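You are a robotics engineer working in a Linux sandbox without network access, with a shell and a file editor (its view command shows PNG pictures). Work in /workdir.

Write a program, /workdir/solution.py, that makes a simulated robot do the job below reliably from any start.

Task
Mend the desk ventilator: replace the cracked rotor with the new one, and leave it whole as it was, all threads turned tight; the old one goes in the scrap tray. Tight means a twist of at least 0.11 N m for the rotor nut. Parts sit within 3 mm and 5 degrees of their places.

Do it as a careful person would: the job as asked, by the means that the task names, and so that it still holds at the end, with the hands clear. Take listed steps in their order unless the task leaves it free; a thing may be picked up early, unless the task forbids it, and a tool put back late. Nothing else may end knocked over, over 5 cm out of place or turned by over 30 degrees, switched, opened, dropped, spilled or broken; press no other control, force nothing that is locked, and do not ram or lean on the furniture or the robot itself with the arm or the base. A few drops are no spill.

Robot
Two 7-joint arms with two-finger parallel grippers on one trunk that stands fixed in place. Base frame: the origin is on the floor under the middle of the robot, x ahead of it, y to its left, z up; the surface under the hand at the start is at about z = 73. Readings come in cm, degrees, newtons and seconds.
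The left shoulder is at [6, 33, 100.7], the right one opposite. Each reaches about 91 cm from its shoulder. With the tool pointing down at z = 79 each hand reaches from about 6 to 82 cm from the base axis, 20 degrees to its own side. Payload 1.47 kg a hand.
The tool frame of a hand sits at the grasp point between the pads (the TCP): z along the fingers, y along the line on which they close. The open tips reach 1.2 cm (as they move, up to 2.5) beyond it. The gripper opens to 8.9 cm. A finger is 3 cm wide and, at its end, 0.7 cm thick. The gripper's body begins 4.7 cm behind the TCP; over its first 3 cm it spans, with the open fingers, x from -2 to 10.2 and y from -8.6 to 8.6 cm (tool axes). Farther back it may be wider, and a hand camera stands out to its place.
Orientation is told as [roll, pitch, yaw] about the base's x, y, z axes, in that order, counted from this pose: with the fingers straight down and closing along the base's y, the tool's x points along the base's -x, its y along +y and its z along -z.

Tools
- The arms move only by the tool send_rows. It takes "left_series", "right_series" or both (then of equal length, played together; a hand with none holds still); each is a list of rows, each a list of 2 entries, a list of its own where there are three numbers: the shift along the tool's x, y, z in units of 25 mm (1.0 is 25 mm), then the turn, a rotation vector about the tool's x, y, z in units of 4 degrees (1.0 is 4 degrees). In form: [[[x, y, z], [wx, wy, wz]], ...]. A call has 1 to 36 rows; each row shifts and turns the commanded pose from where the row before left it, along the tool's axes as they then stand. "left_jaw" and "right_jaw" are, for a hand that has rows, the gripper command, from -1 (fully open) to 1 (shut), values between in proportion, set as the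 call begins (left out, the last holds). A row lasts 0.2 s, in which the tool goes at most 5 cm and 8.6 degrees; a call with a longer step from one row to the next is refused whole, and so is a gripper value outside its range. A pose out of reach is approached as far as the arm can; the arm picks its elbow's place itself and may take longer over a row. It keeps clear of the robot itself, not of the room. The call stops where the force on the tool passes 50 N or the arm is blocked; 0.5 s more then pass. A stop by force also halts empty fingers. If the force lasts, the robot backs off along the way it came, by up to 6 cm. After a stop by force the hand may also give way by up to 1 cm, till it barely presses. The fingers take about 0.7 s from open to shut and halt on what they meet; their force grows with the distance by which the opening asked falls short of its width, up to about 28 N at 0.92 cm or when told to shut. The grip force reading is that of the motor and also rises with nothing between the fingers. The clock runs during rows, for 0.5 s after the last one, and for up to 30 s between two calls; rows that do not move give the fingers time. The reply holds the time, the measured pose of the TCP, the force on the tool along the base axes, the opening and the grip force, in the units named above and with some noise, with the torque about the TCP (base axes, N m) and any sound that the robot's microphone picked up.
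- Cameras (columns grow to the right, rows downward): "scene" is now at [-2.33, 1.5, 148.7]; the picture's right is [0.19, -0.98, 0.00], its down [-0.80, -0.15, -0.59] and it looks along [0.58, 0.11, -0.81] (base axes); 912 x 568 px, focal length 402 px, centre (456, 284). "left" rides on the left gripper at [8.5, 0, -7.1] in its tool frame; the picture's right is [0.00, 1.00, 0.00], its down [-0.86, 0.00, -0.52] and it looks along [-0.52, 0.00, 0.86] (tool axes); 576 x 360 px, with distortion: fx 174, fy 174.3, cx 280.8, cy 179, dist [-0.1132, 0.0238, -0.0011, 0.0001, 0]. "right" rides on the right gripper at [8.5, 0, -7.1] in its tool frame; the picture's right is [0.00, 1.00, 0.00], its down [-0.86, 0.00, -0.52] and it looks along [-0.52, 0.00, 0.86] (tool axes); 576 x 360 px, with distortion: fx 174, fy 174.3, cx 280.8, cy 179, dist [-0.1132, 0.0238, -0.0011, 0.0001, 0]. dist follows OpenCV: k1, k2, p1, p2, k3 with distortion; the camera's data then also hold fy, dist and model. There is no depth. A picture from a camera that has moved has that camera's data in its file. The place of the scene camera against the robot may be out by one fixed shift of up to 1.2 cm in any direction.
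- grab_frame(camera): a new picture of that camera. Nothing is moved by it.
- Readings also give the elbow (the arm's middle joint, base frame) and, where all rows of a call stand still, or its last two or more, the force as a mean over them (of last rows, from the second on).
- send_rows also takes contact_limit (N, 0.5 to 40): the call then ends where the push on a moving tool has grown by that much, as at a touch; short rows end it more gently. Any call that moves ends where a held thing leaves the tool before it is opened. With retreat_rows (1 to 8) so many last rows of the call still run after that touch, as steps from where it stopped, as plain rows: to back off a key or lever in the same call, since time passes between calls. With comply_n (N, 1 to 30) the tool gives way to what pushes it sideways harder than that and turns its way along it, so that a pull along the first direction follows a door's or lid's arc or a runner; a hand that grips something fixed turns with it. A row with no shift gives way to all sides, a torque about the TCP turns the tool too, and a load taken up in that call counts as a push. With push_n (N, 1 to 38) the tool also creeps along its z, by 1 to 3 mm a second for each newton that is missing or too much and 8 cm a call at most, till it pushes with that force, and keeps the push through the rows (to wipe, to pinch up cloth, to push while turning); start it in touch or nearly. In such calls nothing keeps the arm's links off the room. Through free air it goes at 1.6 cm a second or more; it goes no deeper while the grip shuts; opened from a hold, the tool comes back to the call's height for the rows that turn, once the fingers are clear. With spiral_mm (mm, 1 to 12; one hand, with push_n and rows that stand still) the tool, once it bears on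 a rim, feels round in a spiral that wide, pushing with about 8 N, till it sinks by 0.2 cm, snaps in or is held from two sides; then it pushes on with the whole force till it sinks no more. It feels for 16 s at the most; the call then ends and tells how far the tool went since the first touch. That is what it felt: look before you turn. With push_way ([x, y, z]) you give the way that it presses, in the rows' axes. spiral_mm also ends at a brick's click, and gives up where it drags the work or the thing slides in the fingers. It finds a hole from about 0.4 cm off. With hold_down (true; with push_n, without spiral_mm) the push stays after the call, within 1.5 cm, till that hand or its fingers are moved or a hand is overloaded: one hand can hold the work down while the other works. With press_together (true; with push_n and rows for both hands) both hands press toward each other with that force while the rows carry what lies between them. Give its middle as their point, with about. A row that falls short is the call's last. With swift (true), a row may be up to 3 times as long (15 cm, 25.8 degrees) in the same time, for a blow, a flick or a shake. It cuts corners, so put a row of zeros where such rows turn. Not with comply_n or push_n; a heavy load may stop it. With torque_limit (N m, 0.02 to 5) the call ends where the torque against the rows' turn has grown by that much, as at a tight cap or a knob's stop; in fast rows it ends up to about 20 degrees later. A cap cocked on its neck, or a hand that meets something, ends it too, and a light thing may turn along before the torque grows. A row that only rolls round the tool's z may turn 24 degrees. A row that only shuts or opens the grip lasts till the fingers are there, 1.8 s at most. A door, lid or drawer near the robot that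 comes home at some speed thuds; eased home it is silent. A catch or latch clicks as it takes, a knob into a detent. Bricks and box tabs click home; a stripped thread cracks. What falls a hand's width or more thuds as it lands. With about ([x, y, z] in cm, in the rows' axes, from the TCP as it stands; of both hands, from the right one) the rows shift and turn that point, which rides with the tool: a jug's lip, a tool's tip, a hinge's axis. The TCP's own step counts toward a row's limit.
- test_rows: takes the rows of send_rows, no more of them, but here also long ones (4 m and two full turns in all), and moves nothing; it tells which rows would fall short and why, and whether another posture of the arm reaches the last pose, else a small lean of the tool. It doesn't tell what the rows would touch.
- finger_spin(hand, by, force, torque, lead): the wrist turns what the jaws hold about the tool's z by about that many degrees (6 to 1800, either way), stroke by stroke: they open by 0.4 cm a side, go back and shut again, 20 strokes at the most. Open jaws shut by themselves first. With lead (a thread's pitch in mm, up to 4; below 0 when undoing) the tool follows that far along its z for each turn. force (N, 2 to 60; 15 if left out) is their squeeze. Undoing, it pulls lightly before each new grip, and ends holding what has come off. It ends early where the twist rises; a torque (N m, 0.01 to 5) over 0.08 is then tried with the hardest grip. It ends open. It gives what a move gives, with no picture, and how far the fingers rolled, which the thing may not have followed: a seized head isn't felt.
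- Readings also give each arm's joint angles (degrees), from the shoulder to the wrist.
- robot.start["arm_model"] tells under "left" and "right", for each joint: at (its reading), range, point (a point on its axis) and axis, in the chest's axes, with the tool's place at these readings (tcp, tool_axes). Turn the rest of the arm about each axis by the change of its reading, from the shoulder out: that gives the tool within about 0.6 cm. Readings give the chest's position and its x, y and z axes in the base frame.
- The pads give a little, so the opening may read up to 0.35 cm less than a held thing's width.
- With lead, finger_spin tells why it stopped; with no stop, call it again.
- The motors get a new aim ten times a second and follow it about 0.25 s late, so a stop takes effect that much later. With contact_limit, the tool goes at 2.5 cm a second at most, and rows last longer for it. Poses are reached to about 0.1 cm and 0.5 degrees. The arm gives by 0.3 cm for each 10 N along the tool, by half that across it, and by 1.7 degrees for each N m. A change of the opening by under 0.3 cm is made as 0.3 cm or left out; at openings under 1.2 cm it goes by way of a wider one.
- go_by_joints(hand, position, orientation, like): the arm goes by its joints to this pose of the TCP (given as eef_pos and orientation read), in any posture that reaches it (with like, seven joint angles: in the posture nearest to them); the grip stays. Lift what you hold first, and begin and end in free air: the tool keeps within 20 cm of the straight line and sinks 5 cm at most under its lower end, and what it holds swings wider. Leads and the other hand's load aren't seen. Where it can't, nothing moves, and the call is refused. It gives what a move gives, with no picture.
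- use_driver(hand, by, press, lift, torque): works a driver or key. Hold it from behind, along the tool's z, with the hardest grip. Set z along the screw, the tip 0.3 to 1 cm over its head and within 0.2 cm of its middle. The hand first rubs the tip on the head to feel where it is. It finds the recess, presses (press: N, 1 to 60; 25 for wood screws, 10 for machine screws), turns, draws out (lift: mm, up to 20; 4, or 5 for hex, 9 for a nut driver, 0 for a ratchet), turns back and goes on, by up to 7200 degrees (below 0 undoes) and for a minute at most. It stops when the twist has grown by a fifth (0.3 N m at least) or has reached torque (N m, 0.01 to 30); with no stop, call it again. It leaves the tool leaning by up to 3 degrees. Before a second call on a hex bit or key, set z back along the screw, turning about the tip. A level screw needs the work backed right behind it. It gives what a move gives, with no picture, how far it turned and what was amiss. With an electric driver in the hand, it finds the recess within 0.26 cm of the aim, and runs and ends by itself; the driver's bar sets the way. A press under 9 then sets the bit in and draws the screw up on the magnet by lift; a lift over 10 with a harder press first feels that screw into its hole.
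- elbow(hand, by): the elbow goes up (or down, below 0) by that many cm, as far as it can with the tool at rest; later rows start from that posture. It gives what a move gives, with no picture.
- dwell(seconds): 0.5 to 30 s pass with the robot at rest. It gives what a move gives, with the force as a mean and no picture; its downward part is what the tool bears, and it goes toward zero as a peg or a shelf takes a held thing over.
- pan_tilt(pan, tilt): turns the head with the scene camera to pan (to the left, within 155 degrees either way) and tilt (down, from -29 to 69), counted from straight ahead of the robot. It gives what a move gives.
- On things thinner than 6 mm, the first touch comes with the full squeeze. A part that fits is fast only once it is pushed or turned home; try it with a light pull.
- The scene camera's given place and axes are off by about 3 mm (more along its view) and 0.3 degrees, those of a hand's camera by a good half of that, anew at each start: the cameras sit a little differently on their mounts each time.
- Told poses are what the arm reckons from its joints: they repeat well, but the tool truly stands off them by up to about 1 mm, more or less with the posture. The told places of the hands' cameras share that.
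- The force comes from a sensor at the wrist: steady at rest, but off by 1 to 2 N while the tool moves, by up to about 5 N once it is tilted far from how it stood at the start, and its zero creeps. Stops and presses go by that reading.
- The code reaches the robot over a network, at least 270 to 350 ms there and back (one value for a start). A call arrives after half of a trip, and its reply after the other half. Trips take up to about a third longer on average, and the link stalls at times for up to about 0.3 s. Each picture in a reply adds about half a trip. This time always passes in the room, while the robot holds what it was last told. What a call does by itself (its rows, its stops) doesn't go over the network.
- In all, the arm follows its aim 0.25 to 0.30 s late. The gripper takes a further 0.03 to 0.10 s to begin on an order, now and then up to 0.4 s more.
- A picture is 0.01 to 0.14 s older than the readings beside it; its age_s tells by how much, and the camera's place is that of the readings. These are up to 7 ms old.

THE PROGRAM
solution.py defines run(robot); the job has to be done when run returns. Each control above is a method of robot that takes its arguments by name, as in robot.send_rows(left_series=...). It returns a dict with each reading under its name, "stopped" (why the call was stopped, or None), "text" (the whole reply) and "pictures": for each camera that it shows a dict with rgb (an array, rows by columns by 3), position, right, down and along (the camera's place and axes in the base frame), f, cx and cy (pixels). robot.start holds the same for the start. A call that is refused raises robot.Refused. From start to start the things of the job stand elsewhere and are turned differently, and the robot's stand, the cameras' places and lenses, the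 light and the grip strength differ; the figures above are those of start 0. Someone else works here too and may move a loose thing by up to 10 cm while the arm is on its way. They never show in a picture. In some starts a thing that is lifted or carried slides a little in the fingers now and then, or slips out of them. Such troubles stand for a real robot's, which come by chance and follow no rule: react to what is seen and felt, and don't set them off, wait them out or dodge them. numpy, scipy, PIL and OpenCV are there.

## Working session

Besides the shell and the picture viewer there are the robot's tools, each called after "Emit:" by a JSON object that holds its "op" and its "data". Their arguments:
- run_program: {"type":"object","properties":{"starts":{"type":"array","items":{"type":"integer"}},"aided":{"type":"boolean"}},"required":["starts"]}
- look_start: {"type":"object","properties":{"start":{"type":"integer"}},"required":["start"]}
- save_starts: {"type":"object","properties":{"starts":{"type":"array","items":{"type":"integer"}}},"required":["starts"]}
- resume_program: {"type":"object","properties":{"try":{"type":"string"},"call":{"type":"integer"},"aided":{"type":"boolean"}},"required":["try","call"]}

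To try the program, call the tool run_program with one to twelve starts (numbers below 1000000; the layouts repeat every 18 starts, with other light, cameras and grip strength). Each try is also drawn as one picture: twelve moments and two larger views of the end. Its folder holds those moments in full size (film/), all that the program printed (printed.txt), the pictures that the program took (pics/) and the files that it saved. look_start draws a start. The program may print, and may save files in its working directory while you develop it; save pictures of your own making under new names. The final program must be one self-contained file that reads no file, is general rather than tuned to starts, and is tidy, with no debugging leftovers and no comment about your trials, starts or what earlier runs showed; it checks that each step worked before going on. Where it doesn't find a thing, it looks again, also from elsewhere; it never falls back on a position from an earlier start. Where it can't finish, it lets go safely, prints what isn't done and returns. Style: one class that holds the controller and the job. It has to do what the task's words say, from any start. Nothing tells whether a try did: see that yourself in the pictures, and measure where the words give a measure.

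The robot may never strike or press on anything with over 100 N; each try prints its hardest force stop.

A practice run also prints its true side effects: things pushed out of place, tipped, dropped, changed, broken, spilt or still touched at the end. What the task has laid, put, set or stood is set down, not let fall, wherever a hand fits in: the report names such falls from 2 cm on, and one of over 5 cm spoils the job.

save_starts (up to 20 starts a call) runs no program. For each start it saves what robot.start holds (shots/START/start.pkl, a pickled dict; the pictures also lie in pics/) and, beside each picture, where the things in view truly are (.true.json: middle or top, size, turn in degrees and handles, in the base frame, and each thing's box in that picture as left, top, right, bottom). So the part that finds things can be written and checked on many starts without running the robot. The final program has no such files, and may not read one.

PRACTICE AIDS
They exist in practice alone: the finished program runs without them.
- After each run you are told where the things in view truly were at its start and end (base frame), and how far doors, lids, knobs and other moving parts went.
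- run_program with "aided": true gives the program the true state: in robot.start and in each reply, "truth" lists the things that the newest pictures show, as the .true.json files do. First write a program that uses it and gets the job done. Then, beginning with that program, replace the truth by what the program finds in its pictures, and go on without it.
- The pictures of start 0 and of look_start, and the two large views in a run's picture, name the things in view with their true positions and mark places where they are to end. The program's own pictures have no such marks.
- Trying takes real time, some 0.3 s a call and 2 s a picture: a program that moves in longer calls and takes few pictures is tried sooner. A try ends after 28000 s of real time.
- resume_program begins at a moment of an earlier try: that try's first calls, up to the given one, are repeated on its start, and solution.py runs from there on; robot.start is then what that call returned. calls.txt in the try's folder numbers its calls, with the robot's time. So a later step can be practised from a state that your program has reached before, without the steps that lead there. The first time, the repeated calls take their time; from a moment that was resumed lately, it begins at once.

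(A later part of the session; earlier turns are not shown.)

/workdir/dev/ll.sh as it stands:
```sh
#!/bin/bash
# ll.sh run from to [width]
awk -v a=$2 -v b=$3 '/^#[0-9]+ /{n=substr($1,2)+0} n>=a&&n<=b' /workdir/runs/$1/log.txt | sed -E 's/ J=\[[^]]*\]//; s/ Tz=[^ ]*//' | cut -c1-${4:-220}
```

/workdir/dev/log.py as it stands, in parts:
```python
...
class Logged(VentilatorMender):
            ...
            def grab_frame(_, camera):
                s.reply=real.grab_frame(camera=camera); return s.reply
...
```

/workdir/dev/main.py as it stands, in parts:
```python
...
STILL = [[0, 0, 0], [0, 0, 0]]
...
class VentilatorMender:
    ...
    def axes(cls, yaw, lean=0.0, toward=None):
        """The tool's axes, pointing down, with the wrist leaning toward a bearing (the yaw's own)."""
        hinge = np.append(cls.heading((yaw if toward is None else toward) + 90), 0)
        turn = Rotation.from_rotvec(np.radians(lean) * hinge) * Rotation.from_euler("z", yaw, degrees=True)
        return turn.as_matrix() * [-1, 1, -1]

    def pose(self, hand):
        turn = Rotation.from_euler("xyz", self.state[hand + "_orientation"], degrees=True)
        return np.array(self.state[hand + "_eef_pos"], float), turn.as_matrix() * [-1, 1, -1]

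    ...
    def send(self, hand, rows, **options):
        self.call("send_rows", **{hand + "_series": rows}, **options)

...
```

Emit:
{"op": "run_program", "data": {"starts": [1,6,8,9,12,16,17,7], "aided": true}}

```text
start 1: the program ran to its end; ended at 3716 s after 1453 calls; force stops 0; side effects: none; picture: runs/058_start1/film.png
truly, at the start (base frame, cm): new rotor middle [37.4, 9.7, 74.4], turned -137.0 degrees; front guard middle [59.0, -2.0, 87.9], turned -90.0 degrees; rotor nut middle [59.0, -2.0, 86.0], turned -90.0 degrees; guard clip middle [59.0, 8.8, 87.2], turned -90.0 degrees; guard clip middle [59.0, -12.8, 87.2], turned -90.0 degrees; cracked rotor middle [59.0, -2.6, 83.6], turned -90.0 degrees; scrap top [69.0, 25.3, 73.4], turned -92.0 degrees; herring can middle [53.7, -26.3, 77.8], turned -56.0 degrees; desk ventilator middle [59.0, -2.0, 80.1], turned -90.0 degrees; tomato paste can middle [62.0, -26.3, 77.8], turned -100.0 degrees; tomato paste can middle [53.7, -34.6, 77.8], turned -73.0 degrees; tomato paste can middle [62.0, -34.6, 77.8], turned -88.0 degrees; card tray middle [62.0, -30.5, 74.7], turned -90.0 degrees; herring can middle [70.3, -26.3, 77.8], turned -140.0 degrees; herring can middle [70.3, -34.6, 77.8], turned -139.0 degrees; divider middle [64.0, -42.7, 78.2], turned -90.0 degrees
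truly, at the end (base frame, cm): new rotor middle [58.0, -2.2, 83.6], turned 175.0 degrees; front guard middle [58.7, -2.2, 87.9], turned -62.0 degrees; rotor nut middle [58.7, -2.2, 86.0], turned -45.0 degrees; guard clip middle [58.4, 14.3, 74.0], turned 143.0 degrees; guard clip middle [42.3, -25.7, 74.0], turned -89.0 degrees; cracked rotor middle [69.3, 24.5, 74.8], turned -62.0 degrees; scrap top [69.0, 25.3, 73.4], turned -92.0 degrees; tomato paste can middle [53.7, -34.6, 77.8], turned -73.0 degrees; herring can middle [53.7, -26.3, 77.8], turned -56.0 degrees; tomato paste can middle [62.0, -34.6, 77.8], turned -88.0 degrees; divider middle [64.0, -42.7, 78.2], turned -90.0 degrees; divider middle [64.0, -45.5, 78.2], turned -90.0 degrees; divider middle [64.0, -48.3, 78.2], turned -90.0 degrees; tomato paste can middle [62.0, -26.3, 77.8], turned -100.0 degrees; divider block middle [64.0, -45.5, 74.2], turned 0.0 degrees; card tray middle [62.0, -30.5, 74.7], turned -90.0 degrees
Setback-drop right clip call 94 from r=29.2 b=235 z=22.0 -> r=29.0 b=235 z=1.0 tilt 0
Setback in 'take the right clip off': the right clip is not in the fingers
Setback-test take the right clip off OK 
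Setback in 'screw the nut on tight': the nut is not tight yet
Setback-drop guard call 318 from r=15.1 b=208 z=21.9 -> r=13.4 b=214 z=9.5 tilt 59
Setback in 'fit the guard': the guard is not in the fingers
Setback-test fit the guard OK 
Setback-drop left clip call 388 from r=9.7 b=107 z=21.9 -> r=31.9 b=97 z=1.0 tilt 0
Setback in 'fit the left clip': the left clip is not in the fingers
Setback in 'fit the left clip': the clip did not snap home
Setback in 'fit the left clip': the clip did not snap home
Setback in 'fit the left clip': the clip did not snap home
Setback in 'fit the left clip': the clip did not snap home
Setback in 'fit the left clip': the clip did not snap home
Setback in 'fit the left clip': the clip did not snap home
Setback in 'fit the left clip': the clip did not snap home
Setback-test fit the left clip FAILED 
Not done: fit the left clip; fit the right clip

start 6: the program ran to its end; ended at 1224 s after 387 calls; force stops 0; side effects: none; picture: runs/058_start6/film.png
truly, at the start (base frame, cm): new rotor middle [42.9, 29.5, 74.4], turned 46.0 degrees; front guard middle [64.0, 3.0, 87.9], turned -90.0 degrees; rotor nut middle [64.0, 3.0, 86.0], turned -90.0 degrees; guard clip middle [64.0, 13.8, 87.2], turned -90.0 degrees; guard clip middle [64.0, -7.8, 87.2], turned -90.0 degrees; cracked rotor middle [64.0, 2.4, 83.6], turned -90.0 degrees; scrap top [75.8, 31.8, 73.4], turned -89.0 degrees; herring can middle [58.7, -21.4, 77.8], turned -56.0 degrees; desk ventilator middle [64.0, 3.0, 80.1], turned -90.0 degrees; tomato paste can middle [58.7, -29.7, 77.8], turned -73.0 degrees; tomato paste can middle [67.0, -21.3, 77.8], turned -100.0 degrees
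truly, at the end (base frame, cm): new rotor middle [63.8, 3.8, 83.6], turned 103.0 degrees; front guard middle [63.8, 3.2, 87.9], turned -90.0 degrees; rotor nut middle [63.9, 3.2, 86.0], turned 159.0 degrees; guard clip middle [64.4, 14.0, 87.2], turned -91.0 degrees; guard clip middle [63.5, -7.6, 87.2], turned -89.0 degrees; cracked rotor middle [76.1, 31.3, 74.8], turned -64.0 degrees; scrap top [75.8, 31.8, 73.4], turned -89.0 degrees; tomato paste can middle [58.7, -29.7, 77.8], turned -73.0 degrees; herring can middle [58.7, -21.4, 77.8], turned -56.0 degrees; divider middle [69.0, -43.3, 78.2], turned -90.0 degrees; divider middle [69.0, -40.5, 78.2], turned -90.0 degrees; tomato paste can middle [67.0, -29.7, 77.8], turned -88.0 degrees; divider middle [69.0, -37.7, 78.2], turned -90.0 degrees; desk ventilator middle [63.9, 3.2, 80.1], turned -92.0 degrees; divider block middle [69.0, -40.5, 74.2], turned 0.0 degrees; tomato paste can middle [67.0, -21.3, 77.8], turned -100.0 degrees
Setback-drop left clip call 52 from r=10.7 b=90 z=21.5 -> r=10.7 b=91 z=14.3 tilt 0
Setback in 'take the left clip off': the left clip is not in the fingers
Setback-test take the left clip off OK 
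Setback-drop nut call 165 from r=27.5 b=137 z=31.0 -> r=26.1 b=147 z=1.0 tilt 0
Setback in 'unscrew the nut': the nut is not in the fingers
Setback-test unscrew the nut OK 
Setback-drop nut call 253 from r=0.1 b=252 z=20.7 -> r=0.1 b=309 z=13.6 tilt 0
Setback in 'screw the nut on tight': the nut is not in the fingers
Setback-test screw the nut on tight OK 
Done.

start 8: the program ran to its end; ended at 1631 s after 563 calls; force stops 0; side effects: none; picture: runs/058_start8/film.png
truly, at the start (base frame, cm): new rotor middle [40.2, 23.8, 74.4], turned 19.0 degrees; front guard middle [59.0, -2.0, 87.9], turned -90.0 degrees; rotor nut middle [59.0, -2.0, 86.0], turned -90.0 degrees; guard clip middle [59.0, 8.8, 87.2], turned -90.0 degrees; guard clip middle [59.0, -12.8, 87.2], turned -90.0 degrees; cracked rotor middle [59.0, -2.6, 83.6], turned -90.0 degrees; scrap top [68.9, 28.1, 73.4], turned -97.0 degrees; herring can middle [53.7, -26.4, 77.8], turned -56.0 degrees
truly, at the end (base frame, cm): new rotor middle [58.9, -1.9, 83.6], turned -2.0 degrees; front guard middle [58.2, -1.7, 87.9], turned -83.0 degrees; rotor nut middle [58.3, -1.8, 86.0], turned -20.0 degrees; guard clip middle [59.5, 8.9, 87.2], turned -146.0 degrees; guard clip middle [57.2, -12.5, 87.2], turned 96.0 degrees; cracked rotor middle [69.3, 27.4, 74.8], turned -60.0 degrees; scrap top [68.9, 28.1, 73.4], turned -97.0 degrees; tomato paste can middle [53.7, -34.7, 77.8], turned -73.0 degrees; herring can middle [53.7, -26.4, 77.8], turned -56.0 degrees; tomato paste can middle [62.0, -34.7, 77.8], turned -88.0 degrees; divider middle [64.0, -42.7, 78.2], turned -90.0 degrees; divider middle [64.0, -45.5, 78.2], turned -90.0 degrees; divider middle [64.0, -48.3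, 78.2], turned -90.0 degrees; tomato paste can middle [62.0, -26.3, 77.8], turned -100.0 degrees; divider block middle [64.0, -45.5, 74.2], turned 0.0 degrees; card tray middle [62.0, -30.5, 74.7], turned -90.0 degrees
Setback-drop left clip call 58 from r=19.6 b=159 z=22.1 -> r=18.3 b=161 z=1.0 tilt 0
Setback in 'take the left clip off': the left clip is not in the fingers
Setback-test take the left clip off OK 
Setback-drop right clip call 113 from r=13.6 b=258 z=21.9 -> r=18.0 b=230 z=1.0 tilt 180
Setback in 'take the right clip off': the right clip is not in the fingers
Setback-test take the right clip off OK 
Setback-drop nut call 254 from r=0.2 b=8 z=19.7 -> r=0.3 b=253 z=13.6 tilt 0
Setback in 'unscrew the nut': the nut is not in the fingers
Setback-test unscrew the nut OK 
Setback in 'screw the nut on tight': the nut is not tight yet
Setback in 'fit the guard': the guard does not go onto its seat
Done.

start 9: the program ran to its end; ended at 1384 s after 463 calls; force stops 0; side effects: none; picture: runs/058_start9/film.png
truly, at the start (base frame, cm): new rotor middle [56.9, 29.5, 74.4], turned -8.0 degrees; front guard middle [59.0, -2.0, 87.9], turned -90.0 degrees; rotor nut middle [59.0, -2.0, 86.0], turned -90.0 degrees; guard clip middle [59.0, 8.8, 87.2], turned -90.0 degrees; guard clip middle [59.0, -12.8, 87.2], turned -90.0 degrees; cracked rotor middle [59.0, -2.6, 83.6], turned -90.0 degrees; scrap top [78.0, 23.6, 73.4], turned -88.0 degrees; herring can middle [53.7, -26.3, 77.8], turned -56.0 degrees; desk ventilator middle [59.0, -2.0, 80.1], turned -90.0 degrees; tomato paste can middle [62.0, -26.3, 77.8], turned -100.0 degrees; tomato paste can middle [53.7, -34.6, 77.8], turned -73.0 degrees; tomato paste can middle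 [62.0, -34.6, 77.8], turned -88.0 degrees; card tray middle [62.0, -30.5, 74.7], turned -90.0 degrees; herring can middle [70.3, -26.3, 77.8], turned -140.0 degrees; herring can middle [70.3, -34.6, 77.8], turned -139.0 degrees
truly, at the end (base frame, cm): new rotor middle [59.3, -1.5, 83.6], turned 52.0 degrees; front guard middle [58.9, -2.1, 87.9], turned -90.0 degrees; rotor nut middle [58.9, -2.0, 86.0], turned -47.0 degrees; guard clip middle [58.8, 8.8, 87.2], turned -90.0 degrees; guard clip middle [58.9, -12.8, 87.2], turned -87.0 degrees; cracked rotor middle [78.2, 23.1, 74.8], turned -63.0 degrees; scrap top [78.0, 23.6, 73.4], turned -88.0 degrees; tomato paste can middle [53.7, -34.6, 77.8], turned -73.0 degrees; herring can middle [53.7, -26.3, 77.8], turned -56.0 degrees; tomato paste can middle [62.0, -34.6, 77.8], turned -88.0 degrees; divider middle [64.0, -42.7, 78.2], turned -90.0 degrees; divider middle [64.0, -45.5, 78.2], turned -90.0 degrees; divider middle [64.0, -48.3, 78.2], turned -90.0 degrees; tomato paste can middle [62.0, -26.3, 77.8], turned -100.0 degrees; divider block middle [64.0, -45.5, 74.2], turned 0.0 degrees; card tray middle [62.0, -30.5, 74.7], turned -90.0 degrees
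Setback-drop right clip call 90 from r=27.8 b=236 z=22.0 -> r=27.8 b=236 z=1.0 tilt 0
Setback in 'take the right clip off': the right clip is not in the fingers
Setback-test take the right clip off OK 
Setback-drop guard call 135 from r=8.1 b=205 z=22.0 -> r=32.3 b=204 z=2.4 tilt 180
Setback in 'take the guard off': the guard is not in the fingers
Setback-test take the guard off OK 
Setback-drop nut call 229 from r=0.1 b=251 z=17.1 -> r=0.1 b=310 z=13.6 tilt 0
Setback in 'unscrew the nut': the nut is not in the fingers
Setback-test unscrew the nut OK 
Done.

start 12: the program ran to its end; ended at 1284 s after 443 calls; force stops 0; side effects: none; picture: runs/058_start12/film.png
truly, at the start (base frame, cm): new rotor middle [42.3, 27.2, 74.4], turned 111.0 degrees; front guard middle [59.0, -2.0, 87.9], turned -90.0 degrees; rotor nut middle [59.0, -2.0, 86.0], turned -90.0 degrees; guard clip middle [59.0, 8.8, 87.2], turned -90.0 degrees; guard clip middle [59.0, -12.8, 87.2], turned -90.0 degrees; cracked rotor middle [59.0, -2.6, 83.6], turned -90.0 degrees; scrap top [80.4, 21.9, 73.4], turned -92.0 degrees; herring can middle [53.7, -26.4, 77.8], turned -56.0 degrees; desk ventilator middle [59.0, -2.0, 80.1], turned -90.0 degrees; tomato paste can middle [62.0, -26.3, 77.8], turned -100.0 degrees; tomato paste can middle [53.7, -34.7, 77.8], turned -73.0 degrees; tomato paste can middle [62.0, -34.7, 77.8], turned -88.0 degrees; card tray middle [62.0, -30.5, 74.7], turned -90.0 degrees; herring can middle [70.3, -26.3, 77.8], turned -140.0 degrees; herring can middle [70.3, -34.6, 77.8], turned -139.0 degrees; divider middle [64.0, -42.7, 78.2], turned -90.0 degrees
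truly, at the end (base frame, cm): new rotor middle [58.1, -1.8, 83.6], turned 168.0 degrees; front guard middle [58.6, -1.9, 87.9], turned -90.0 degrees; rotor nut middle [58.7, -1.9, 86.0], turned -61.0 degrees; guard clip middle [59.3, 8.9, 87.2], turned -96.0 degrees; guard clip middle [58.2, -12.7, 87.2], turned -89.0 degrees; cracked rotor middle [80.6, 21.4, 74.8], turned -66.0 degrees; scrap top [80.4, 21.9, 73.4], turned -92.0 degrees; tomato paste can middle [53.7, -34.7, 77.8], turned -73.0 degrees; herring can middle [53.7, -26.4, 77.8], turned -56.0 degrees; tomato paste can middle [62.0, -34.7, 77.8], turned -88.0 degrees; divider middle [64.0, -42.7, 78.2], turned -90.0 degrees; divider middle [64.0, -45.5, 78.2], turned -90.0 degrees; divider middle [64.0, -48.3, 78.2], turned -90.0 degrees; tomato paste can middle [62.0, -26.3, 77.8], turned -100.0 degrees; divider block middle [64.0, -45.5, 74.2], turned 0.0 degrees; card tray middle [62.0, -30.5, 74.7], turned -90.0 degrees
Setback-drop right clip call 91 from r=28.4 b=235 z=22.0 -> r=27.5 b=234 z=1.0 tilt 0
Setback in 'take the right clip off': the right clip is not in the fingers
Setback-test take the right clip off OK 
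Setback-drop nut call 233 from r=0.1 b=10 z=18.2 -> r=0.1 b=317 z=13.6 tilt 0
Setback in 'screw the nut on tight': the nut is not in the fingers
Setback-test screw the nut on tight OK 
Setback-drop left clip call 320 from r=10.8 b=87 z=19.2 -> r=10.8 b=87 z=14.3 tilt 0
Setback in 'fit the left clip': the left clip is not in the fingers
Setback-test fit the left clip OK 
Done.

start 16: the program ran to its end; ended at 1680 s after 612 calls; force stops 0; side effects: none; picture: runs/058_start16/film.png
truly, at the start (base frame, cm): new rotor middle [38.7, 17.5, 74.4], turned 100.0 degrees; front guard middle [59.0, -2.0, 87.9], turned -90.0 degrees; rotor nut middle [59.0, -2.0, 86.0], turned -90.0 degrees; guard clip middle [59.0, 8.8, 87.2], turned -90.0 degrees; guard clip middle [59.0, -12.8, 87.2], turned -90.0 degrees; cracked rotor middle [59.0, -2.6, 83.6], turned -90.0 degrees; scrap top [74.3, 26.2, 73.4], turned -124.0 degrees; herring can middle [53.7, -26.4, 77.8], turned -56.0 degrees; desk ventilator middle [59.0, -2.0, 80.1], turned -90.0 degrees; tomato paste can middle [62.0, -26.3, 77.8], turned -100.0 degrees; tomato paste can middle [53.7, -34.7, 77.8], turned -73.0 degrees; tomato paste can middle [62.0, -34.7, 77.8], turned -88.0 degrees; card tray middle [62.0, -30.5, 74.7], turned -90.0 degrees; herring can middle [70.3, -26.3, 77.8], turned -140.0 degrees; herring can middle [70.3, -34.6, 77.8], turned -139.0 degrees; divider middle [64.0, -42.7, 78.2], turned -90.0 degrees
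truly, at the end (base frame, cm): new rotor middle [58.8, -1.3, 83.6], turned 104.0 degrees; front guard middle [59.0, -2.0, 87.9], turned -90.0 degrees; rotor nut middle [59.0, -2.0, 86.1], turned -57.0 degrees; guard clip middle [59.0, 8.8, 87.2], turned -104.0 degrees; guard clip middle [59.0, -12.8, 87.2], turned 126.0 degrees; cracked rotor middle [74.8, 25.6, 74.8], turned -62.0 degrees; scrap top [74.3, 26.2, 73.4], turned -124.0 degrees; tomato paste can middle [53.7, -34.7, 77.8], turned -73.0 degrees; herring can middle [53.5, -27.0, 77.8], turned -57.0 degrees; tomato paste can middle [62.0, -34.7, 77.8], turned -88.0 degrees; divider middle [64.0, -42.7, 78.2], turned -90.0 degrees; divider middle [64.0, -45.5, 78.2], turned -90.0 degrees; divider middle [64.0, -48.3, 78.2], turned -90.0 degrees; tomato paste can middle [62.0, -26.4, 77.8], turned -100.0 degrees; divider block middle [64.0, -45.5, 74.2], turned 0.0 degrees; card tray middle [62.0, -30.5, 74.7], turned -90.0 degrees
Setback-drop right clip call 87 from r=10.8 b=270 z=21.2 -> r=10.8 b=270 z=14.3 tilt 0
Setback in 'take the right clip off': the right clip is not in the fingers
Setback-test take the right clip off OK 
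Setback-drop left clip call 318 from r=10.9 b=90 z=20.8 -> r=10.8 b=90 z=14.3 tilt 0
Setback in 'fit the left clip': the left clip is not in the fingers
Setback-test fit the left clip OK 
Setback-drop right clip call 424 from r=18.2 b=246 z=22.0 -> r=16.4 b=255 z=1.3 tilt 110
Setback in 'fit the right clip': the right clip is not in the fingers
Setback in 'fit the right clip': the fingers met something beside the right clip
Setback in 'fit the right clip': the fingers met something beside the right clip
Setback in 'fit the right clip': the fingers met something beside the right clip
Setback in 'fit the right clip': the fingers met something beside the right clip
Setback in 'fit the right clip': the right clip is not in the fingers
Setback-test fit the right clip OK 
Done.

start 17: the program ran to its end; ended at 1816 s after 676 calls; force stops 0; side effects: none; picture: runs/058_start17/film.png
truly, at the start (base frame, cm): new rotor middle [50.9, 24.4, 74.4], turned -18.0 degrees; front guard middle [59.0, -2.0, 87.9], turned -90.0 degrees; rotor nut middle [59.0, -2.0, 86.0], turned -90.0 degrees; guard clip middle [59.0, 8.8, 87.2], turned -90.0 degrees; guard clip middle [59.0, -12.8, 87.2], turned -90.0 degrees; cracked rotor middle [59.0, -2.6, 83.6], turned -90.0 degrees; scrap top [81.6, 20.8, 73.4], turned -90.0 degrees; herring can middle [53.7, -26.3, 77.8], turned -56.0 degrees; tomato paste can middle [53.7, -34.6, 77.8], turned -73.0 degrees; tomato paste can middle [62.0, -26.3, 77.8], turned -100.0 degrees; desk ventilator middle [59.0, -2.0, 80.1], turned -90.0 degrees; tomato paste can middle [62.0, -34.6, 77.8], turned -88.0 degrees; card tray middle [62.0, -30.5, 74.7], turned -90.0 degrees; herring can middle [70.3, -26.3, 77.8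], turned -140.0 degrees; herring can middle [70.3, -34.6, 77.8], turned -139.0 degrees; divider middle [64.0, -42.7, 78.2], turned -90.0 degrees
truly, at the end (base frame, cm): new rotor middle [59.5, -2.2, 83.6], turned -17.0 degrees; front guard middle [58.8, -1.9, 87.9], turned -92.0 degrees; rotor nut middle [58.9, -2.0, 86.1], turned -83.0 degrees; guard clip middle [58.8, 8.8, 87.2], turned 13.0 degrees; guard clip middle [59.0, -12.8, 87.2], turned -89.0 degrees; cracked rotor middle [82.0, 20.2, 74.8], turned -64.0 degrees; scrap top [81.6, 20.8, 73.4], turned -90.0 degrees; tomato paste can middle [53.7, -34.6, 77.8], turned -73.0 degrees; herring can middle [53.7, -26.3, 77.8], turned -56.0 degrees; tomato paste can middle [62.0, -34.6, 77.8], turned -88.0 degrees; divider middle [64.0, -42.7, 78.2], turned -90.0 degrees; divider middle [64.0, -45.5, 78.2], turned -90.0 degrees; divider middle [64.0, -48.3, 78.2], turned -90.0 degrees; tomato paste can middle [62.0, -26.3, 77.8], turned -100.0 degrees; divider block middle [64.0, -45.5, 74.2], turned 0.0 degrees; card tray middle [62.0, -30.5, 74.7], turned -90.0 degrees
Setback in 'take the guard off': the guard is not in the fingers
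Setback-drop new rotor call 197 from r=10.4 b=107 z=22.1 -> r=16.2 b=103 z=1.6 tilt 171
Setback in 'fit the new rotor': the new rotor is not in the fingers
Setback in 'fit the new rotor': the new rotor is not in the fingers
Setback in 'fit the new rotor': stopped in row 3 (left hand): the arm was blocked (forearm on something outside); the commanded pose is now the measured one
Setback-test fit the new rotor OK 
Setback-drop nut call 389 from r=0.1 b=312 z=22.0 -> r=0.1 b=139 z=13.6 tilt 0
Setback in 'screw the nut on tight': the nut is not in the fingers
Setback-test screw the nut on tight OK 
Setback-drop left clip call 464 from r=12.1 b=132 z=22.0 -> r=11.6 b=130 z=1.0 tilt 180
Setback in 'fit the left clip': the left clip is not in the fingers
Setback in 'fit the left clip': the left clip is not in the fingers
Setback-test fit the left clip OK 
Done.

start 7: the program ran to its end; ended at 1862 s after 709 calls; force stops 0; side effects: none; picture: runs/058_start7/film.png
truly, at the start (base frame, cm): new rotor middle [41.8, 26.5, 74.4], turned 166.0 degrees; front guard middle [64.0, 8.0, 87.9], turned -90.0 degrees; rotor nut middle [64.0, 8.0, 86.0], turned -90.0 degrees; guard clip middle [64.0, 18.8, 87.2], turned -90.0 degrees; guard clip middle [64.0, -2.8, 87.2], turned -90.0 degrees; cracked rotor middle [64.0, 7.4, 83.6], turned -90.0 degrees; scrap top [79.7, 33.5, 73.4], turned -100.0 degrees; herring can middle [58.7, -16.3, 77.8], turned -56.0 degrees; tomato paste can middle [58.7, -24.6, 77.8], turned -73.0 degrees; desk ventilator middle [64.0, 8.0, 80.1], turned -90.0 degrees; tomato paste can middle [67.0, -16.3, 77.8], turned -100.0 degrees; tomato paste can middle [67.0, -24.6, 77.8], turned -88.0 degrees
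truly, at the end (base frame, cm): new rotor middle [63.3, 8.2, 83.6], turned 165.0 degrees; front guard middle [63.9, 8.0, 87.9], turned -25.0 degrees; rotor nut middle [63.9, 8.1, 86.1], turned -86.0 degrees; guard clip middle [55.2, -8.9, 74.0], turned -89.0 degrees; cracked rotor middle [80.1, 32.9, 74.8], turned -68.0 degrees; scrap top [79.7, 33.5, 73.4], turned -100.0 degrees; tomato paste can middle [58.7, -24.6, 77.8], turned -73.0 degrees; desk ventilator middle [63.9, 8.1, 80.1], turned -91.0 degrees; divider middle [69.0, -38.3, 78.2], turned -90.0 degrees; divider middle [69.0, -35.5, 78.2], turned -90.0 degrees; divider middle [69.0, -32.7, 78.2], turned -90.0 degrees; tomato paste can middle [67.0, -24.6, 77.8], turned -88.0 degrees; divider block middle [69.0, -35.5, 74.2], turned 0.0 degrees; herring can middle [58.7, -16.3, 77.8], turned -56.0 degrees; tomato paste can middle [67.0, -16.3, 77.8], turned -100.0 degrees; card tray middle [67.0, -20.5, 74.7], turned -90.0 degrees
Setback-drop right clip call 92 from r=18.2 b=247 z=22.1 -> r=19.1 b=243 z=1.0 tilt 0
Setback in 'take the right clip off': the right clip is not in the fingers
Setback-test take the right clip off OK 
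Setback-drop guard call 138 from r=9.7 b=206 z=22.0 -> r=11.5 b=203 z=9.7 tilt 66
Setback in 'take the guard off': the guard is not in the fingers
Setback-test take the guard off OK 
Setback in 'put the old rotor in the scrap tray': stopped in row 10 (left hand): the held thing left the tool; the commanded pose is now the measured one
Setback-drop left clip call 370 from r=12.8 b=142 z=22.0 -> r=11.2 b=115 z=1.0 tilt 180
Setback in 'fit the left clip': the left clip is not in the fingers
Setback in 'fit the left clip': the left clip is not in the fingers
Setback in 'fit the left clip': nothing was felt under the hand
Setback in 'fit the left clip': the left clip is not in the fingers
Setback in 'fit the left clip': the left clip is nowhere to be seen
Setback in 'fit the left clip': the left clip is nowhere to be seen
Setback in 'fit the left clip': the left clip is nowhere to be seen
Setback in 'fit the left clip': the left clip is nowhere to be seen
Setback-test fit the left clip FAILED 
Not done: fit the left clip; fit the right clip
```

```bash
cd /workdir; grep -n "fit_clip>insert\|fit_clip>press\|did not snap\|fit_guard>insert>touch\|CLIP\|CHANGED" runs/058_start1/log.txt | sed -E 's/ J=\[[^]]*\]//; s/ Tz=[^ ]*//; s/ E=\S+//' | awk -F: '$1>380' | head -48 | cut -d: -f2- | cut -c1-230
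```

```text
      CHANGED front guard [44.0, 21.5, 100.4] -62.0 -> [31.7, -16.3, 75.4] -92.0 0
#362 1123.8 fit_guard>insert>touch l  p=[58.36,-2.09,91.52] o=[-0.2,0.0,-90.2] F=[-0.4,0.7,-0.2] gap=4.08 inhand [-0.01,0.05,3.52] tilt 0 ['TOUCH']
      CHANGED front guard [31.7, -16.3, 75.4] -92.0 -> [58.4, -2.1, 87.9] -63.0 0
      CLIP [54.5, 29.5, 74.0] 0
#449 1315.7 fit_clip>insert>travel l  p=[58.24,8.68,97.0] o=[0.1,0.2,-90.2] F=[-0.1,0.4,-0.1] gap=2.21 inhand [-0.09,0.06,2.2] tilt 0 
#450 1318.8 fit_clip>insert>settle>approach l  p=[58.31,8.58,91.54] o=[0.0,-0.2,-89.7] F=[0.0,0.1,-0.1] gap=2.21 inhand [-0.07,-0.01,2.14] tilt 0 
#451 1319.9 fit_clip>insert>settle l  p=[58.26,8.68,91.66] o=[0.1,-0.3,-89.7] F=[0.0,0.3,-0.2] gap=2.21 inhand [-0.07,0.04,2.16] tilt 0 
#452 1323.7 fit_clip>insert>touch l  p=[58.26,8.67,89.33] o=[0.0,-0.2,-89.7] F=[-0.1,0.5,-0.1] gap=2.21 inhand [-0.06,0.04,2.23] tilt 0 ['TOUCH']
#453 1327.6 fit_clip>press l {'push_n': 20} p=[58.4,9.09,88.98] o=[0.3,-1.7,-89.8] F=[-0.7,2.7,19.5] gap=2.21 
#454 1331.5 fit_clip>press l {'push_n': 29} p=[58.38,9.25,88.89] o=[1.0,-4.2,-90.0] F=[-0.7,1.9,28.4] gap=2.21 
#455 1335.5 fit_clip>press l {'push_n': 38} p=[58.37,9.36,88.82] o=[1.7,-6.5,-90.0] F=[2.0,1.5,38.6] gap=2.21 
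Setback in 'fit the left clip': the clip did not snap home
      CLIP [54.6, 21.0, 74.0] 180
      CLIP [54.5, 20.9, 93.3] 180
      CLIP [42.3, -25.7, 74.0] 0
      CLIP [39.0, -18.6, 74.0] 180
      CLIP [44.0, -41.8, 102.2] 180
      CLIP [39.5, -43.5, 74.0] 180
      CLIP [42.3, -25.7, 74.0] 0
      CLIP [39.1, -43.9, 74.3] 110
      CLIP [44.0, -42.0, 102.1] 0
      CLIP [37.4, 4.0, 74.0] 0
      CLIP [42.3, -25.7, 74.0] 0
#643 1775.9 fit_clip>insert>travel l  p=[58.34,8.64,94.99] o=[0.0,0.0,-89.8] F=[-0.4,0.8,-0.4] gap=2.16 inhand [0.06,0.06,2.09] tilt 0 
#644 1778.2 fit_clip>insert>settle>approach l  p=[58.31,8.69,91.65] o=[0.0,0.0,-90.3] F=[-0.2,0.7,-0.2] gap=2.16 inhand [0.11,-0.01,2.15] tilt 0 
#645 1782.1 fit_clip>insert>touch l  p=[58.28,8.68,89.26] o=[0.0,0.0,-90.3] F=[-0.1,0.6,-0.2] gap=2.16 inhand [0.12,0.02,2.16] tilt 0 ['TOUCH']
#646 1786.0 fit_clip>press l {'push_n': 20} p=[58.51,8.99,88.91] o=[1.2,-1.0,-90.0] F=[-0.4,2.0,19.0] gap=2.16 
#647 1789.9 fit_clip>press l {'push_n': 29} p=[58.52,9.18,88.82] o=[1.7,-3.9,-90.7] F=[0.1,0.7,28.0] gap=2.16 
#648 1793.8 fit_clip>press l {'push_n': 38} p=[58.5,9.28,88.74] o=[2.0,-6.2,-90.7] F=[2.6,0.7,34.1] gap=2.16 
Setback in 'fit the left clip': the clip did not snap home
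      CLIP [58.4, 7.9, 74.0] 0
      CLIP [58.2, 16.7, 92.9] 0
      CLIP [37.1, 5.9, 74.0] 0
      CLIP [42.3, -25.7, 74.0] 0
#730 1983.1 fit_clip>insert>travel l  p=[58.36,8.7,95.06] o=[-0.1,0.1,-90.0] F=[-0.4,0.5,-0.5] gap=2.23 inhand [-0.0,0.04,2.06] tilt 0 
#731 1985.4 fit_clip>insert>settle>approach l  p=[58.4,8.62,91.57] o=[0.0,0.1,-90.0] F=[-0.5,0.6,-0.3] gap=2.23 inhand [-0.02,-0.0,2.07] tilt 0 
#732 1989.2 fit_clip>insert>touch l  p=[58.38,8.63,89.17] o=[0.0,0.1,-90.0] F=[-0.4,0.8,-0.3] gap=2.23 inhand [-0.03,0.02,1.97] tilt 0 ['TOUCH']
#733 1993.1 fit_clip>press l {'push_n': 20} p=[58.57,8.87,88.98] o=[0.9,-1.0,-89.9] F=[0.2,2.7,19.2] gap=2.21 
#734 1997.0 fit_clip>press l {'push_n': 29} p=[58.55,9.05,88.9] o=[1.5,-3.4,-90.2] F=[-1.3,2.8,29.8] gap=2.21 
#735 2000.9 fit_clip>press l {'push_n': 38} p=[58.54,9.16,88.81] o=[1.4,-5.7,-90.2] F=[-0.9,2.5,38.8] gap=2.21 
Setback in 'fit the left clip': the clip did not snap home
      CLIP [56.5, 21.7, 74.0] 180
      CLIP [56.6, 21.7, 93.1] 180
      CLIP [38.6, -18.5, 74.0] 180
      CLIP [42.3, -25.7, 74.0] 0
      CLIP [44.0, -41.9, 102.2] 180
      CLIP [39.5, -43.5, 74.0] 180
      CLIP [39.5, -44.1, 74.3] 110
```

```bash
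cd /workdir && for r in 058_start1 058_start8; do grep "CHANGED desk\|tighten_nut l\|fit_nut>spin\|not tight" runs/$r/log.txt | sed -E 's/ J=\[[^]]*\]//; s/ E=\S+//; s/fit_nut>//; s/ p=\S+//' | cut -c1-200 | head -36; done; grep "PIC.*fit_clip>survey" runs/058_start1/log.txt | head -3
```

```text
#235 777.1 spin l {'by': 1800,'torque': 0.07} o=[-0.1,0.1,-30.0] F=[0.0,0.4,-0.1] Tz=-0.01 gap=4.49 ['fingers rolled: 1200.0','strokes: 7']
#236 841.1 spin l {'by': 1800,'torque': 0.07} o=[1.0,-0.1,-30.1] F=[0.2,0.5,-0.2] Tz=-0.02 gap=4.49 ['fingers rolled: 900.0','strokes: 6']
#237 863.8 spin l {'by': 1800,'torque': 0.07} o=[-0.4,0.0,165.1] F=[-0.4,0.5,0.0] Tz=-0.02 gap=4.49 ['fingers rolled: 41.0','strokes: 2','stopped: the twist at the wrist rose to the torque asked for']
#245 878.7 tighten_nut l  o=[-0.1,0.1,-90.0] F=[-0.1,0.5,0.0] Tz=-0.02 gap=6.08 
#250 888.6 tighten_nut l  o=[0.1,-0.3,-92.8] F=[0.1,0.3,0.3] Tz=0.09 gap=2.95 
#251 891.3 tighten_nut l  o=[0.0,-0.3,-95.8] F=[-0.3,0.0,0.0] Tz=0.09 gap=2.95 
#252 893.2 tighten_nut l  o=[0.0,-0.1,-99.5] F=[0.3,1.4,-3.1] Tz=0.0 gap=2.95 
#253 895.1 tighten_nut l  o=[0.2,-0.3,-102.6] F=[-0.5,-0.3,-2.8] Tz=-0.06 gap=2.95 
#254 897.0 tighten_nut l  o=[0.3,0.0,-105.7] F=[1.5,2.8,-0.7] Tz=0.07 gap=2.95 
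#255 899.0 tighten_nut l  o=[0.5,-0.2,-108.8] F=[0.8,-0.3,-1.5] Tz=0.07 gap=2.95 
#256 900.9 tighten_nut l  o=[0.3,0.0,-112.1] F=[1.3,2.8,-0.8] Tz=0.09 gap=2.95 
#257 902.8 tighten_nut l  o=[0.3,-0.3,-115.5] F=[-0.3,-0.4,-2.6] Tz=-0.03 gap=2.95 
#258 904.7 tighten_nut l  o=[0.6,0.0,-118.4] F=[1.5,2.0,-1.0] Tz=0.05 gap=2.95 
#259 906.6 tighten_nut l  o=[0.6,-0.1,-121.5] F=[1.9,0.5,-0.7] Tz=0.1 gap=2.95 
#260 908.6 tighten_nut l  o=[0.4,-0.1,-125.3] F=[0.0,0.1,-2.8] Tz=-0.02 gap=2.95 
#261 910.5 tighten_nut l  o=[0.3,-0.2,-128.2] F=[0.5,1.1,-2.7] Tz=0.05 gap=2.95 
#262 912.4 tighten_nut l  o=[0.4,-0.1,-131.4] F=[-0.3,1.6,-1.2] Tz=0.01 gap=2.95 
#263 914.3 tighten_nut l  o=[0.5,-0.1,-134.4] F=[0.2,-0.2,-3.3] Tz=-0.01 gap=2.95 
#264 916.2 tighten_nut l  o=[0.4,0.1,-137.8] F=[1.3,1.7,-0.9] Tz=0.0 gap=2.95 
#265 918.1 tighten_nut l  o=[0.4,-0.3,-141.0] F=[-1.2,-0.5,-1.3] Tz=-0.05 gap=2.95 
Setback in 'screw the nut on tight': the nut is not tight yet
      CHANGED desk ventilator [58.9, -1.9, 80.1] -89.0 -> [58.8, -2.0, 80.1] -133.0 0
#278 954.6 spin l {'by': 1800,'torque': 0.07} o=[-0.4,-0.3,-90.2] F=[-0.4,0.4,-0.1] Tz=-0.02 gap=4.49 ['fingers rolled: 0.0','strokes: 2','stopped: the twist at the wrist rose to the torque asked for'
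#286 969.0 tighten_nut l  o=[-0.3,0.2,-90.0] F=[-0.3,0.7,-0.2] Tz=-0.02 gap=6.08 
#291 978.2 tighten_nut l  o=[-0.1,-0.3,-92.7] F=[2.7,-0.9,-0.3] Tz=0.09 gap=3.0 
#292 980.1 tighten_nut l  o=[-0.3,-0.5,-96.3] F=[-0.8,-3.0,-0.3] Tz=0.12 gap=3.0 
#293 982.0 tighten_nut l  o=[-0.5,-0.4,-99.4] F=[-0.2,-2.7,-0.3] Tz=0.13 gap=3.0 
#294 983.9 tighten_nut l  o=[-0.4,-0.4,-102.7] F=[-0.6,-1.8,-0.1] Tz=0.13 gap=3.0 
#295 985.8 tighten_nut l  o=[-0.2,-0.4,-105.6] F=[-1.8,-1.6,-0.1] Tz=0.21 gap=3.0 
      CHANGED desk ventilator [58.8, -1.9, 80.1] -133.0 -> [58.5, -2.2, 80.1] -137.0 0
#364 1106.5 spin l {'by': 1800,'torque': 0.07} o=[-0.3,-0.1,-31.2] F=[0.3,0.3,0.2] Tz=0.03 gap=4.43 ['fingers rolled: 1200.0','strokes: 7']
#365 1173.7 spin l {'by': 1800,'torque': 0.07} o=[0.2,0.3,136.9] F=[-0.2,0.3,0.1] Tz=0.03 gap=4.43 ['fingers rolled: 723.0','strokes: 7','stopped: the twist at the wrist rose to the torque asked for']
      CHANGED desk ventilator [58.9, -2.0, 80.1] -89.0 -> [58.7, -1.6, 80.1] -91.0 0
#373 1190.9 tighten_nut l  o=[0.0,0.0,-90.1] F=[0.2,-0.1,0.0] Tz=0.04 gap=6.05 
#378 1200.0 tighten_nut l  o=[0.0,0.0,-92.7] F=[2.9,-0.9,0.2] Tz=0.05 gap=2.99 
#379 1201.9 tighten_nut l  o=[0.1,0.0,-95.9] F=[3.5,-0.7,0.1] Tz=0.06 gap=2.99 
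#380 1203.8 tighten_nut l  o=[-0.1,-0.1,-99.1] F=[2.9,-0.4,1.4] Tz=0.05 gap=2.99 
#381 1205.7 tighten_nut l  o=[-0.1,-0.1,-102.3] F=[3.4,-0.9,0.1] Tz=0.06 gap=2.99 
#382 1207.6 tighten_nut l  o=[-0.1,-0.1,-105.6] F=[3.2,-0.7,0.1] Tz=0.06 gap=2.99 
#383 1209.5 tighten_nut l  o=[-0.1,-0.1,-108.8] F=[3.2,-0.8,0.1] Tz=0.05 gap=2.99 
#384 1211.4 tighten_nut l  o=[-0.1,-0.1,-112.2] F=[3.2,-1.1,-0.1] Tz=0.05 gap=2.99 
#385 1213.3 tighten_nut l  o=[-0.1,-0.1,-115.3] F=[3.5,-1.0,0.2] Tz=0.05 gap=2.99 
#386 1215.2 tighten_nut l  o=[-0.1,-0.1,-118.4] F=[3.6,-0.2,0.5] Tz=0.05 gap=2.99 
#387 1217.1 tighten_nut l  o=[-0.2,-0.1,-121.7] F=[3.9,-1.1,0.1] Tz=0.04 gap=2.99 
#388 1219.0 tighten_nut l  o=[-0.2,-0.1,-124.7] F=[0.6,0.0,0.4] Tz=0.04 gap=2.99 
#389 1220.9 tighten_nut l  o=[-0.2,-0.1,-128.0] F=[0.2,0.2,0.2] Tz=0.05 gap=2.99 
#390 1222.8 tighten_nut l  o=[-0.2,-0.1,-131.0] F=[0.2,0.1,0.3] Tz=0.03 gap=2.99 
#391 1224.7 tighten_nut l  o=[-0.2,-0.1,-134.3] F=[0.4,0.1,0.3] Tz=0.03 gap=2.99 
#392 1226.5 tighten_nut l  o=[-0.2,-0.1,-137.5] F=[0.4,0.2,0.0] Tz=0.05 gap=2.99 
#393 1228.4 tighten_nut l  o=[-0.2,-0.1,-140.7] F=[0.2,0.2,0.2] Tz=0.04 gap=2.99 
Setback in 'screw the nut on tight': the nut is not tight yet
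#406 1267.1 spin l {'by': 1800,'torque': 0.07} o=[-0.2,-0.3,170.3] F=[0.0,0.1,0.4] Tz=0.03 gap=4.43 ['fingers rolled: 157.0','strokes: 3','stopped: the twist at the wrist rose to the torque asked for'
#414 1282.2 tighten_nut l  o=[0.3,0.0,-89.6] F=[0.2,0.0,0.1] Tz=0.04 gap=6.05 
#419 1291.4 tighten_nut l  o=[-0.4,-0.2,-92.9] F=[2.9,-1.1,0.2] Tz=0.11 gap=2.99 
#420 1293.3 tighten_nut l  o=[-0.2,-0.3,-96.6] F=[2.2,-2.4,0.1] Tz=0.13 gap=2.99 
#421 1295.2 tighten_nut l  o=[-0.3,-0.2,-99.5] F=[0.3,-2.5,0.1] Tz=0.17 gap=2.99 
#422 1297.1 tighten_nut l  o=[-0.3,-0.3,-102.7] F=[0.0,-2.9,0.0] Tz=0.2 gap=2.99 
#423 1299.0 tighten_nut l  o=[-0.5,-0.4,-106.0] F=[-0.6,-3.3,0.1] Tz=0.2 gap=2.99 
#424 1300.9 tighten_nut l  o=[-0.3,-0.4,-109.0] F=[-0.4,-3.1,0.0] Tz=0.16 gap=2.95 
#425 1302.8 tighten_nut l  o=[-0.3,-0.2,-112.0] F=[-3.3,-0.1,1.1] Tz=0.25 gap=2.95 
      CHANGED desk ventilator [58.5, -1.7, 80.1] -92.0 -> [58.3, -1.8, 80.1] -96.0 0
#370 PIC 55 left fit_clip>survey>measure
#395 PIC 60 left fit_clip>survey>measure
#468 PIC 69 left fit_clip>survey>measure
```

```bash
cd /workdir && dev/ll.sh 058_start1 243 250 150; cat dev/main.py dev/log.py - > solution.py <<'EOF'
class Exp(Logged):
    def show(s,tag):
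        r=s.robot.grab_frame(camera='left'); T={t['name']:t for t in r['truth']}; n,v=T.get('rotor nut',{}),T.get('desk ventilator',{})
        _print(tag,'yaw',s.state['left_orientation'][2],'F',s.state['left_force'],'T',round(s.state['left_wrist_torque'][2]-s.zero,2),'z',s.state['left_eef_pos'][2],'nut',n.get('yaw'),'fan',v.get('yaw'),v.get('centre'),s.state['stopped'] or '', 'CRACK' if 'crack' in s.state['text'] else '')
    def run(s):
        s.centre=s.pose('left')[0][:2]; s.yaw['left']=270; s.aim['left']=s.axes(270); s.zero=-0.02 if s.state['t']<1000 else 0.04
        s.show('start')
        s.send('left',[STILL]*10,push_n=18); s.show('pressed')
        for i in range(9):
            s.send('left',[[[0,0,0],[0,0,0.4]]]*2+[STILL]*3,push_n=18); s.show(i)
            if s.state['left_wrist_torque'][2]>0.4: break
        for i in range(14):
            s.send('left',[[[0,0,0],[0,0,-0.4]]]*2+[STILL]*3,push_n=18); s.show(-i)
        for i in range(16):
            s.send('left',[[[0,0,0],[0,0,0.4]]]*2+[STILL]*3,push_n=18); s.show(i)
            if s.state['left_wrist_torque'][2]>0.3: break
Main=Exp
EOF
```

```text
#243 876.1 fit_nut>survey>measure>approach l  p=[58.86,-1.85,94.37] o=[-0.1,0.1,-89.9] F=[-0.2,0.6,0.1] gap=6.08 E=22 
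#244 PIC 38 left fit_nut>survey>measure
      CHANGED rotor nut [40.0, 24.0, 74.0] -41.0 -> [58.9, -1.9, 86.1] 22.0 0
#245 878.7 fit_nut>tighten_nut l  p=[58.85,-1.85,94.36] o=[-0.1,0.1,-90.0] F=[-0.1,0.5,0.0] gap=6.08 E=22 
#246 880.0 fit_nut>tighten_nut>grip>jaw l  p=[58.85,-1.85,94.35] o=[-0.1,0.1,-90.0] F=[-0.1,0.6,0.1] gap=4.99 E=22 
#247 882.5 fit_nut>tighten_nut>grip>settle>approach l  p=[58.89,-1.89,90.4] o=[-0.1,0.1,-90.0] F=[-0.1,0.6,-0.1] gap=4.96 E=22 
#248 884.6 fit_nut>tighten_nut>grip l  p=[58.85,-1.9,87.84] o=[-0.1,0.1,-90.0] F=[-0.2,0.4,0.0] gap=4.96 E=22 
#249 885.9 fit_nut>tighten_nut>grip>jaw l  p=[58.89,-1.85,87.87] o=[0.0,-0.3,-89.9] F=[1.5,-0.3,-0.1] gap=2.95 E=22 
#250 888.6 fit_nut>tighten_nut l  p=[58.85,-1.89,87.87] o=[0.1,-0.3,-92.8] F=[0.1,0.3,0.3] gap=2.95 E=22 
```

Emit:
{"op": "resume_program", "data": {"try": "058_start1", "call": 249, "aided": true}}

```text
start 1: the program ran to its end; ended at 983 s after 79 calls; force stops 0; side effects: cf rotor is still touched; cf nut is still touched; picture: runs/059_start1/film.png
truly, at the start (base frame, cm): new rotor middle [37.4, 9.7, 74.4], turned -137.0 degrees; front guard middle [59.0, -2.0, 87.9], turned -90.0 degrees; rotor nut middle [59.0, -2.0, 86.0], turned -90.0 degrees; guard clip middle [59.0, 8.8, 87.2], turned -90.0 degrees; guard clip middle [59.0, -12.8, 87.2], turned -90.0 degrees; cracked rotor middle [59.0, -2.6, 83.6], turned -90.0 degrees; scrap top [69.0, 25.3, 73.4], turned -92.0 degrees; herring can middle [53.7, -26.3, 77.8], turned -56.0 degrees; desk ventilator middle [59.0, -2.0, 80.1], turned -90.0 degrees; tomato paste can middle [62.0, -26.3, 77.8], turned -100.0 degrees; tomato paste can middle [53.7, -34.6, 77.8], turned -73.0 degrees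; tomato paste can middle [62.0, -34.6, 77.8], turned -88.0 degrees; card tray middle [62.0, -30.5, 74.7], turned -90.0 degrees; herring can middle [70.3, -26.3, 77.8], turned -140.0 degrees; herring can middle [70.3, -34.6, 77.8], turned -139.0 degrees; divider middle [64.0, -42.7, 78.2], turned -90.0 degrees
truly, at the end (base frame, cm): new rotor middle [58.4, -2.2, 83.6], turned -171.0 degrees; front guard middle [32.0, -16.2, 75.4], turned -119.0 degrees; rotor nut middle [59.1, -2.1, 86.0], turned 3.0 degrees; guard clip middle [38.1, -3.1, 74.0], turned -120.0 degrees; guard clip middle [42.3, -25.7, 74.0], turned -89.0 degrees; cracked rotor middle [69.3, 24.5, 74.8], turned -62.0 degrees; scrap top [69.0, 25.3, 73.4], turned -92.0 degrees; desk ventilator middle [59.1, -2.1, 80.1], turned -90.0 degrees; tomato paste can middle [62.0, -26.3, 77.8], turned -100.0 degrees; herring can middle [53.7, -26.3, 77.8], turned -56.0 degrees; herring can middle [70.3, -26.3, 77.8], turned -140.0 degrees; leaflet middle [86.1, -13.0, 86.3], turned -90.0 degrees; tomato paste can middle [53.7, -34.6, 77.8], turned -73.0 degrees; card tray middle [62.0, -30.5, 74.7], turned -90.0 degrees; scrap tray middle [69.0, 25.3, 74.4], turned -92.0 degrees; tomato paste can middle [62.0, -34.6, 77.8], turned -88.0 degrees
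-90.0 [59.0, -2.0, 80.1]  
-1 yaw -112.9 F [-6.1, 5.2, 17.7] T -0.13 z 87.61 nut 7.0 fan -90.0 [59.0, -2.0, 80.1]  
-2 yaw -109.3 F [-5.1, 4.1, 17.0] T -0.11 z 87.6 nut 10.0 fan -89.0 [59.0, -2.0, 80.1]  
-3 yaw -106.2 F [-5.3, 4.1, 17.1] T -0.12 z 87.59 nut 13.0 fan -89.0 [59.0, -2.0, 80.1]  
-4 yaw -103.0 F [-5.7, 4.3, 18.2] T -0.13 z 87.59 nut 16.0 fan -89.0 [59.0, -2.0, 80.1]  
-5 yaw -99.8 F [-5.8, 4.3, 18.4] T -0.11 z 87.58 nut 19.0 fan -89.0 [59.0, -2.0, 80.1]  
-6 yaw -96.4 F [-5.5, 4.6, 18.3] T -0.09 z 87.57 nut 22.0 fan -89.0 [59.0, -2.0, 80.1]  
-7 yaw -93.3 F [-3.4, 3.7, 17.4] T -0.03 z 87.57 nut 25.0 fan -89.0 [59.0, -2.0, 80.1]  
-8 yaw -90.0 F [-3.7, 3.8, 18.7] T -0.05 z 87.57 nut 29.0 fan -89.0 [59.0, -2.0, 80.1]  
-9 yaw -86.7 F [-5.2, 4.0, 19.1] T -0.01 z 87.56 nut 32.0 fan -89.0 [59.0, -2.0, 80.1]  
-10 yaw -83.8 F [-4.3, 4.5, 17.5] T -0.03 z 87.55 nut 35.0 fan -89.0 [59.0, -2.0, 80.1]  
-11 yaw -80.5 F [-4.3, 4.2, 19.2] T -0.02 z 87.54 nut 38.0 fan -89.0 [59.0, -2.0, 80.1]  
-12 yaw -77.1 F [-4.5, 3.9, 17.6] T -0.02 z 87.54 nut 42.0 fan -89.0 [59.0, -2.0, 80.1]  
-13 yaw -73.9 F [-4.6, 4.3, 19.2] T -0.02 z 87.53 nut 45.0 fan -89.0 [59.0, -2.0, 80.1]  
0 yaw -77.0 F [-3.5, 3.3, 17.6] T -0.02 z 87.52 nut 42.0 fan -89.0 [59.0, -2.0, 80.1]  
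1 yaw -80.0 F [-4.4, 3.8, 18.9] T -0.01 z 87.52 nut 39.0 fan -89.0 [59.1, -2.0, 80.1]  
2 yaw -83.3 F [-3.2, 3.9, 17.5] T 0.0 z 87.52 nut 36.0 fan -89.0 [59.1, -2.0, 80.1]  
3 yaw -86.4 F [-3.8, 3.6, 17.3] T 0.03 z 87.5 nut 33.0 fan -89.0 [59.1, -2.0, 80.1]  
4 yaw -89.6 F [-5.2, 4.1, 19.0] T 0.04 z 87.5 nut 30.0 fan -89.0 [59.1, -2.0, 80.1]  
5 yaw -92.8 F [-4.6, 4.0, 17.8] T 0.07 z 87.49 nut 27.0 fan -89.0 [59.1, -2.0, 80.1]  
6 yaw -96.1 F [-5.0, 4.8, 18.9] T 0.1 z 87.49 nut 24.0 fan -89.0 [59.1, -2.0, 80.1]  
7 yaw -99.2 F [-4.4, 3.9, 17.5] T 0.12 z 87.49 nut 21.0 fan -89.0 [59.1, -2.0, 80.1]  
8 yaw -102.3 F [-4.1, 3.6, 17.6] T 0.13 z 87.48 nut 18.0 fan -90.0 [59.1, -2.0, 80.1]  
9 yaw -105.4 F [-4.6, 4.2, 18.8] T 0.12 z 87.48 nut 15.0 fan -90.0 [59.1, -2.0, 80.1]  
10 yaw -108.5 F [-4.2, 3.8, 17.4] T 0.17 z 87.48 nut 12.0 fan -90.0 [59.1, -2.1, 80.1]  
11 yaw -112.0 F [-4.5, 3.9, 18.7] T 0.2 z 87.48 nut 8.0 fan -90.0 [59.1, -2.1, 80.1]  
12 yaw -115.0 F [-3.6, 3.6, 17.5] T 0.22 z 87.48 nut 5.0 fan -90.0 [59.1, -2.1, 80.1]  
13 yaw -117.9 F [-4.7, 3.7, 18.8] T 0.32 z 87.48 nut 3.0 fan -90.0 [59.1, -2.1, 80.1]  
14 yaw -121.2 F [-3.5, 2.2, 18.6] T 0.38 z 87.47 nut 3.0 fan -90.0 [59.1, -2.1, 80.1]
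```

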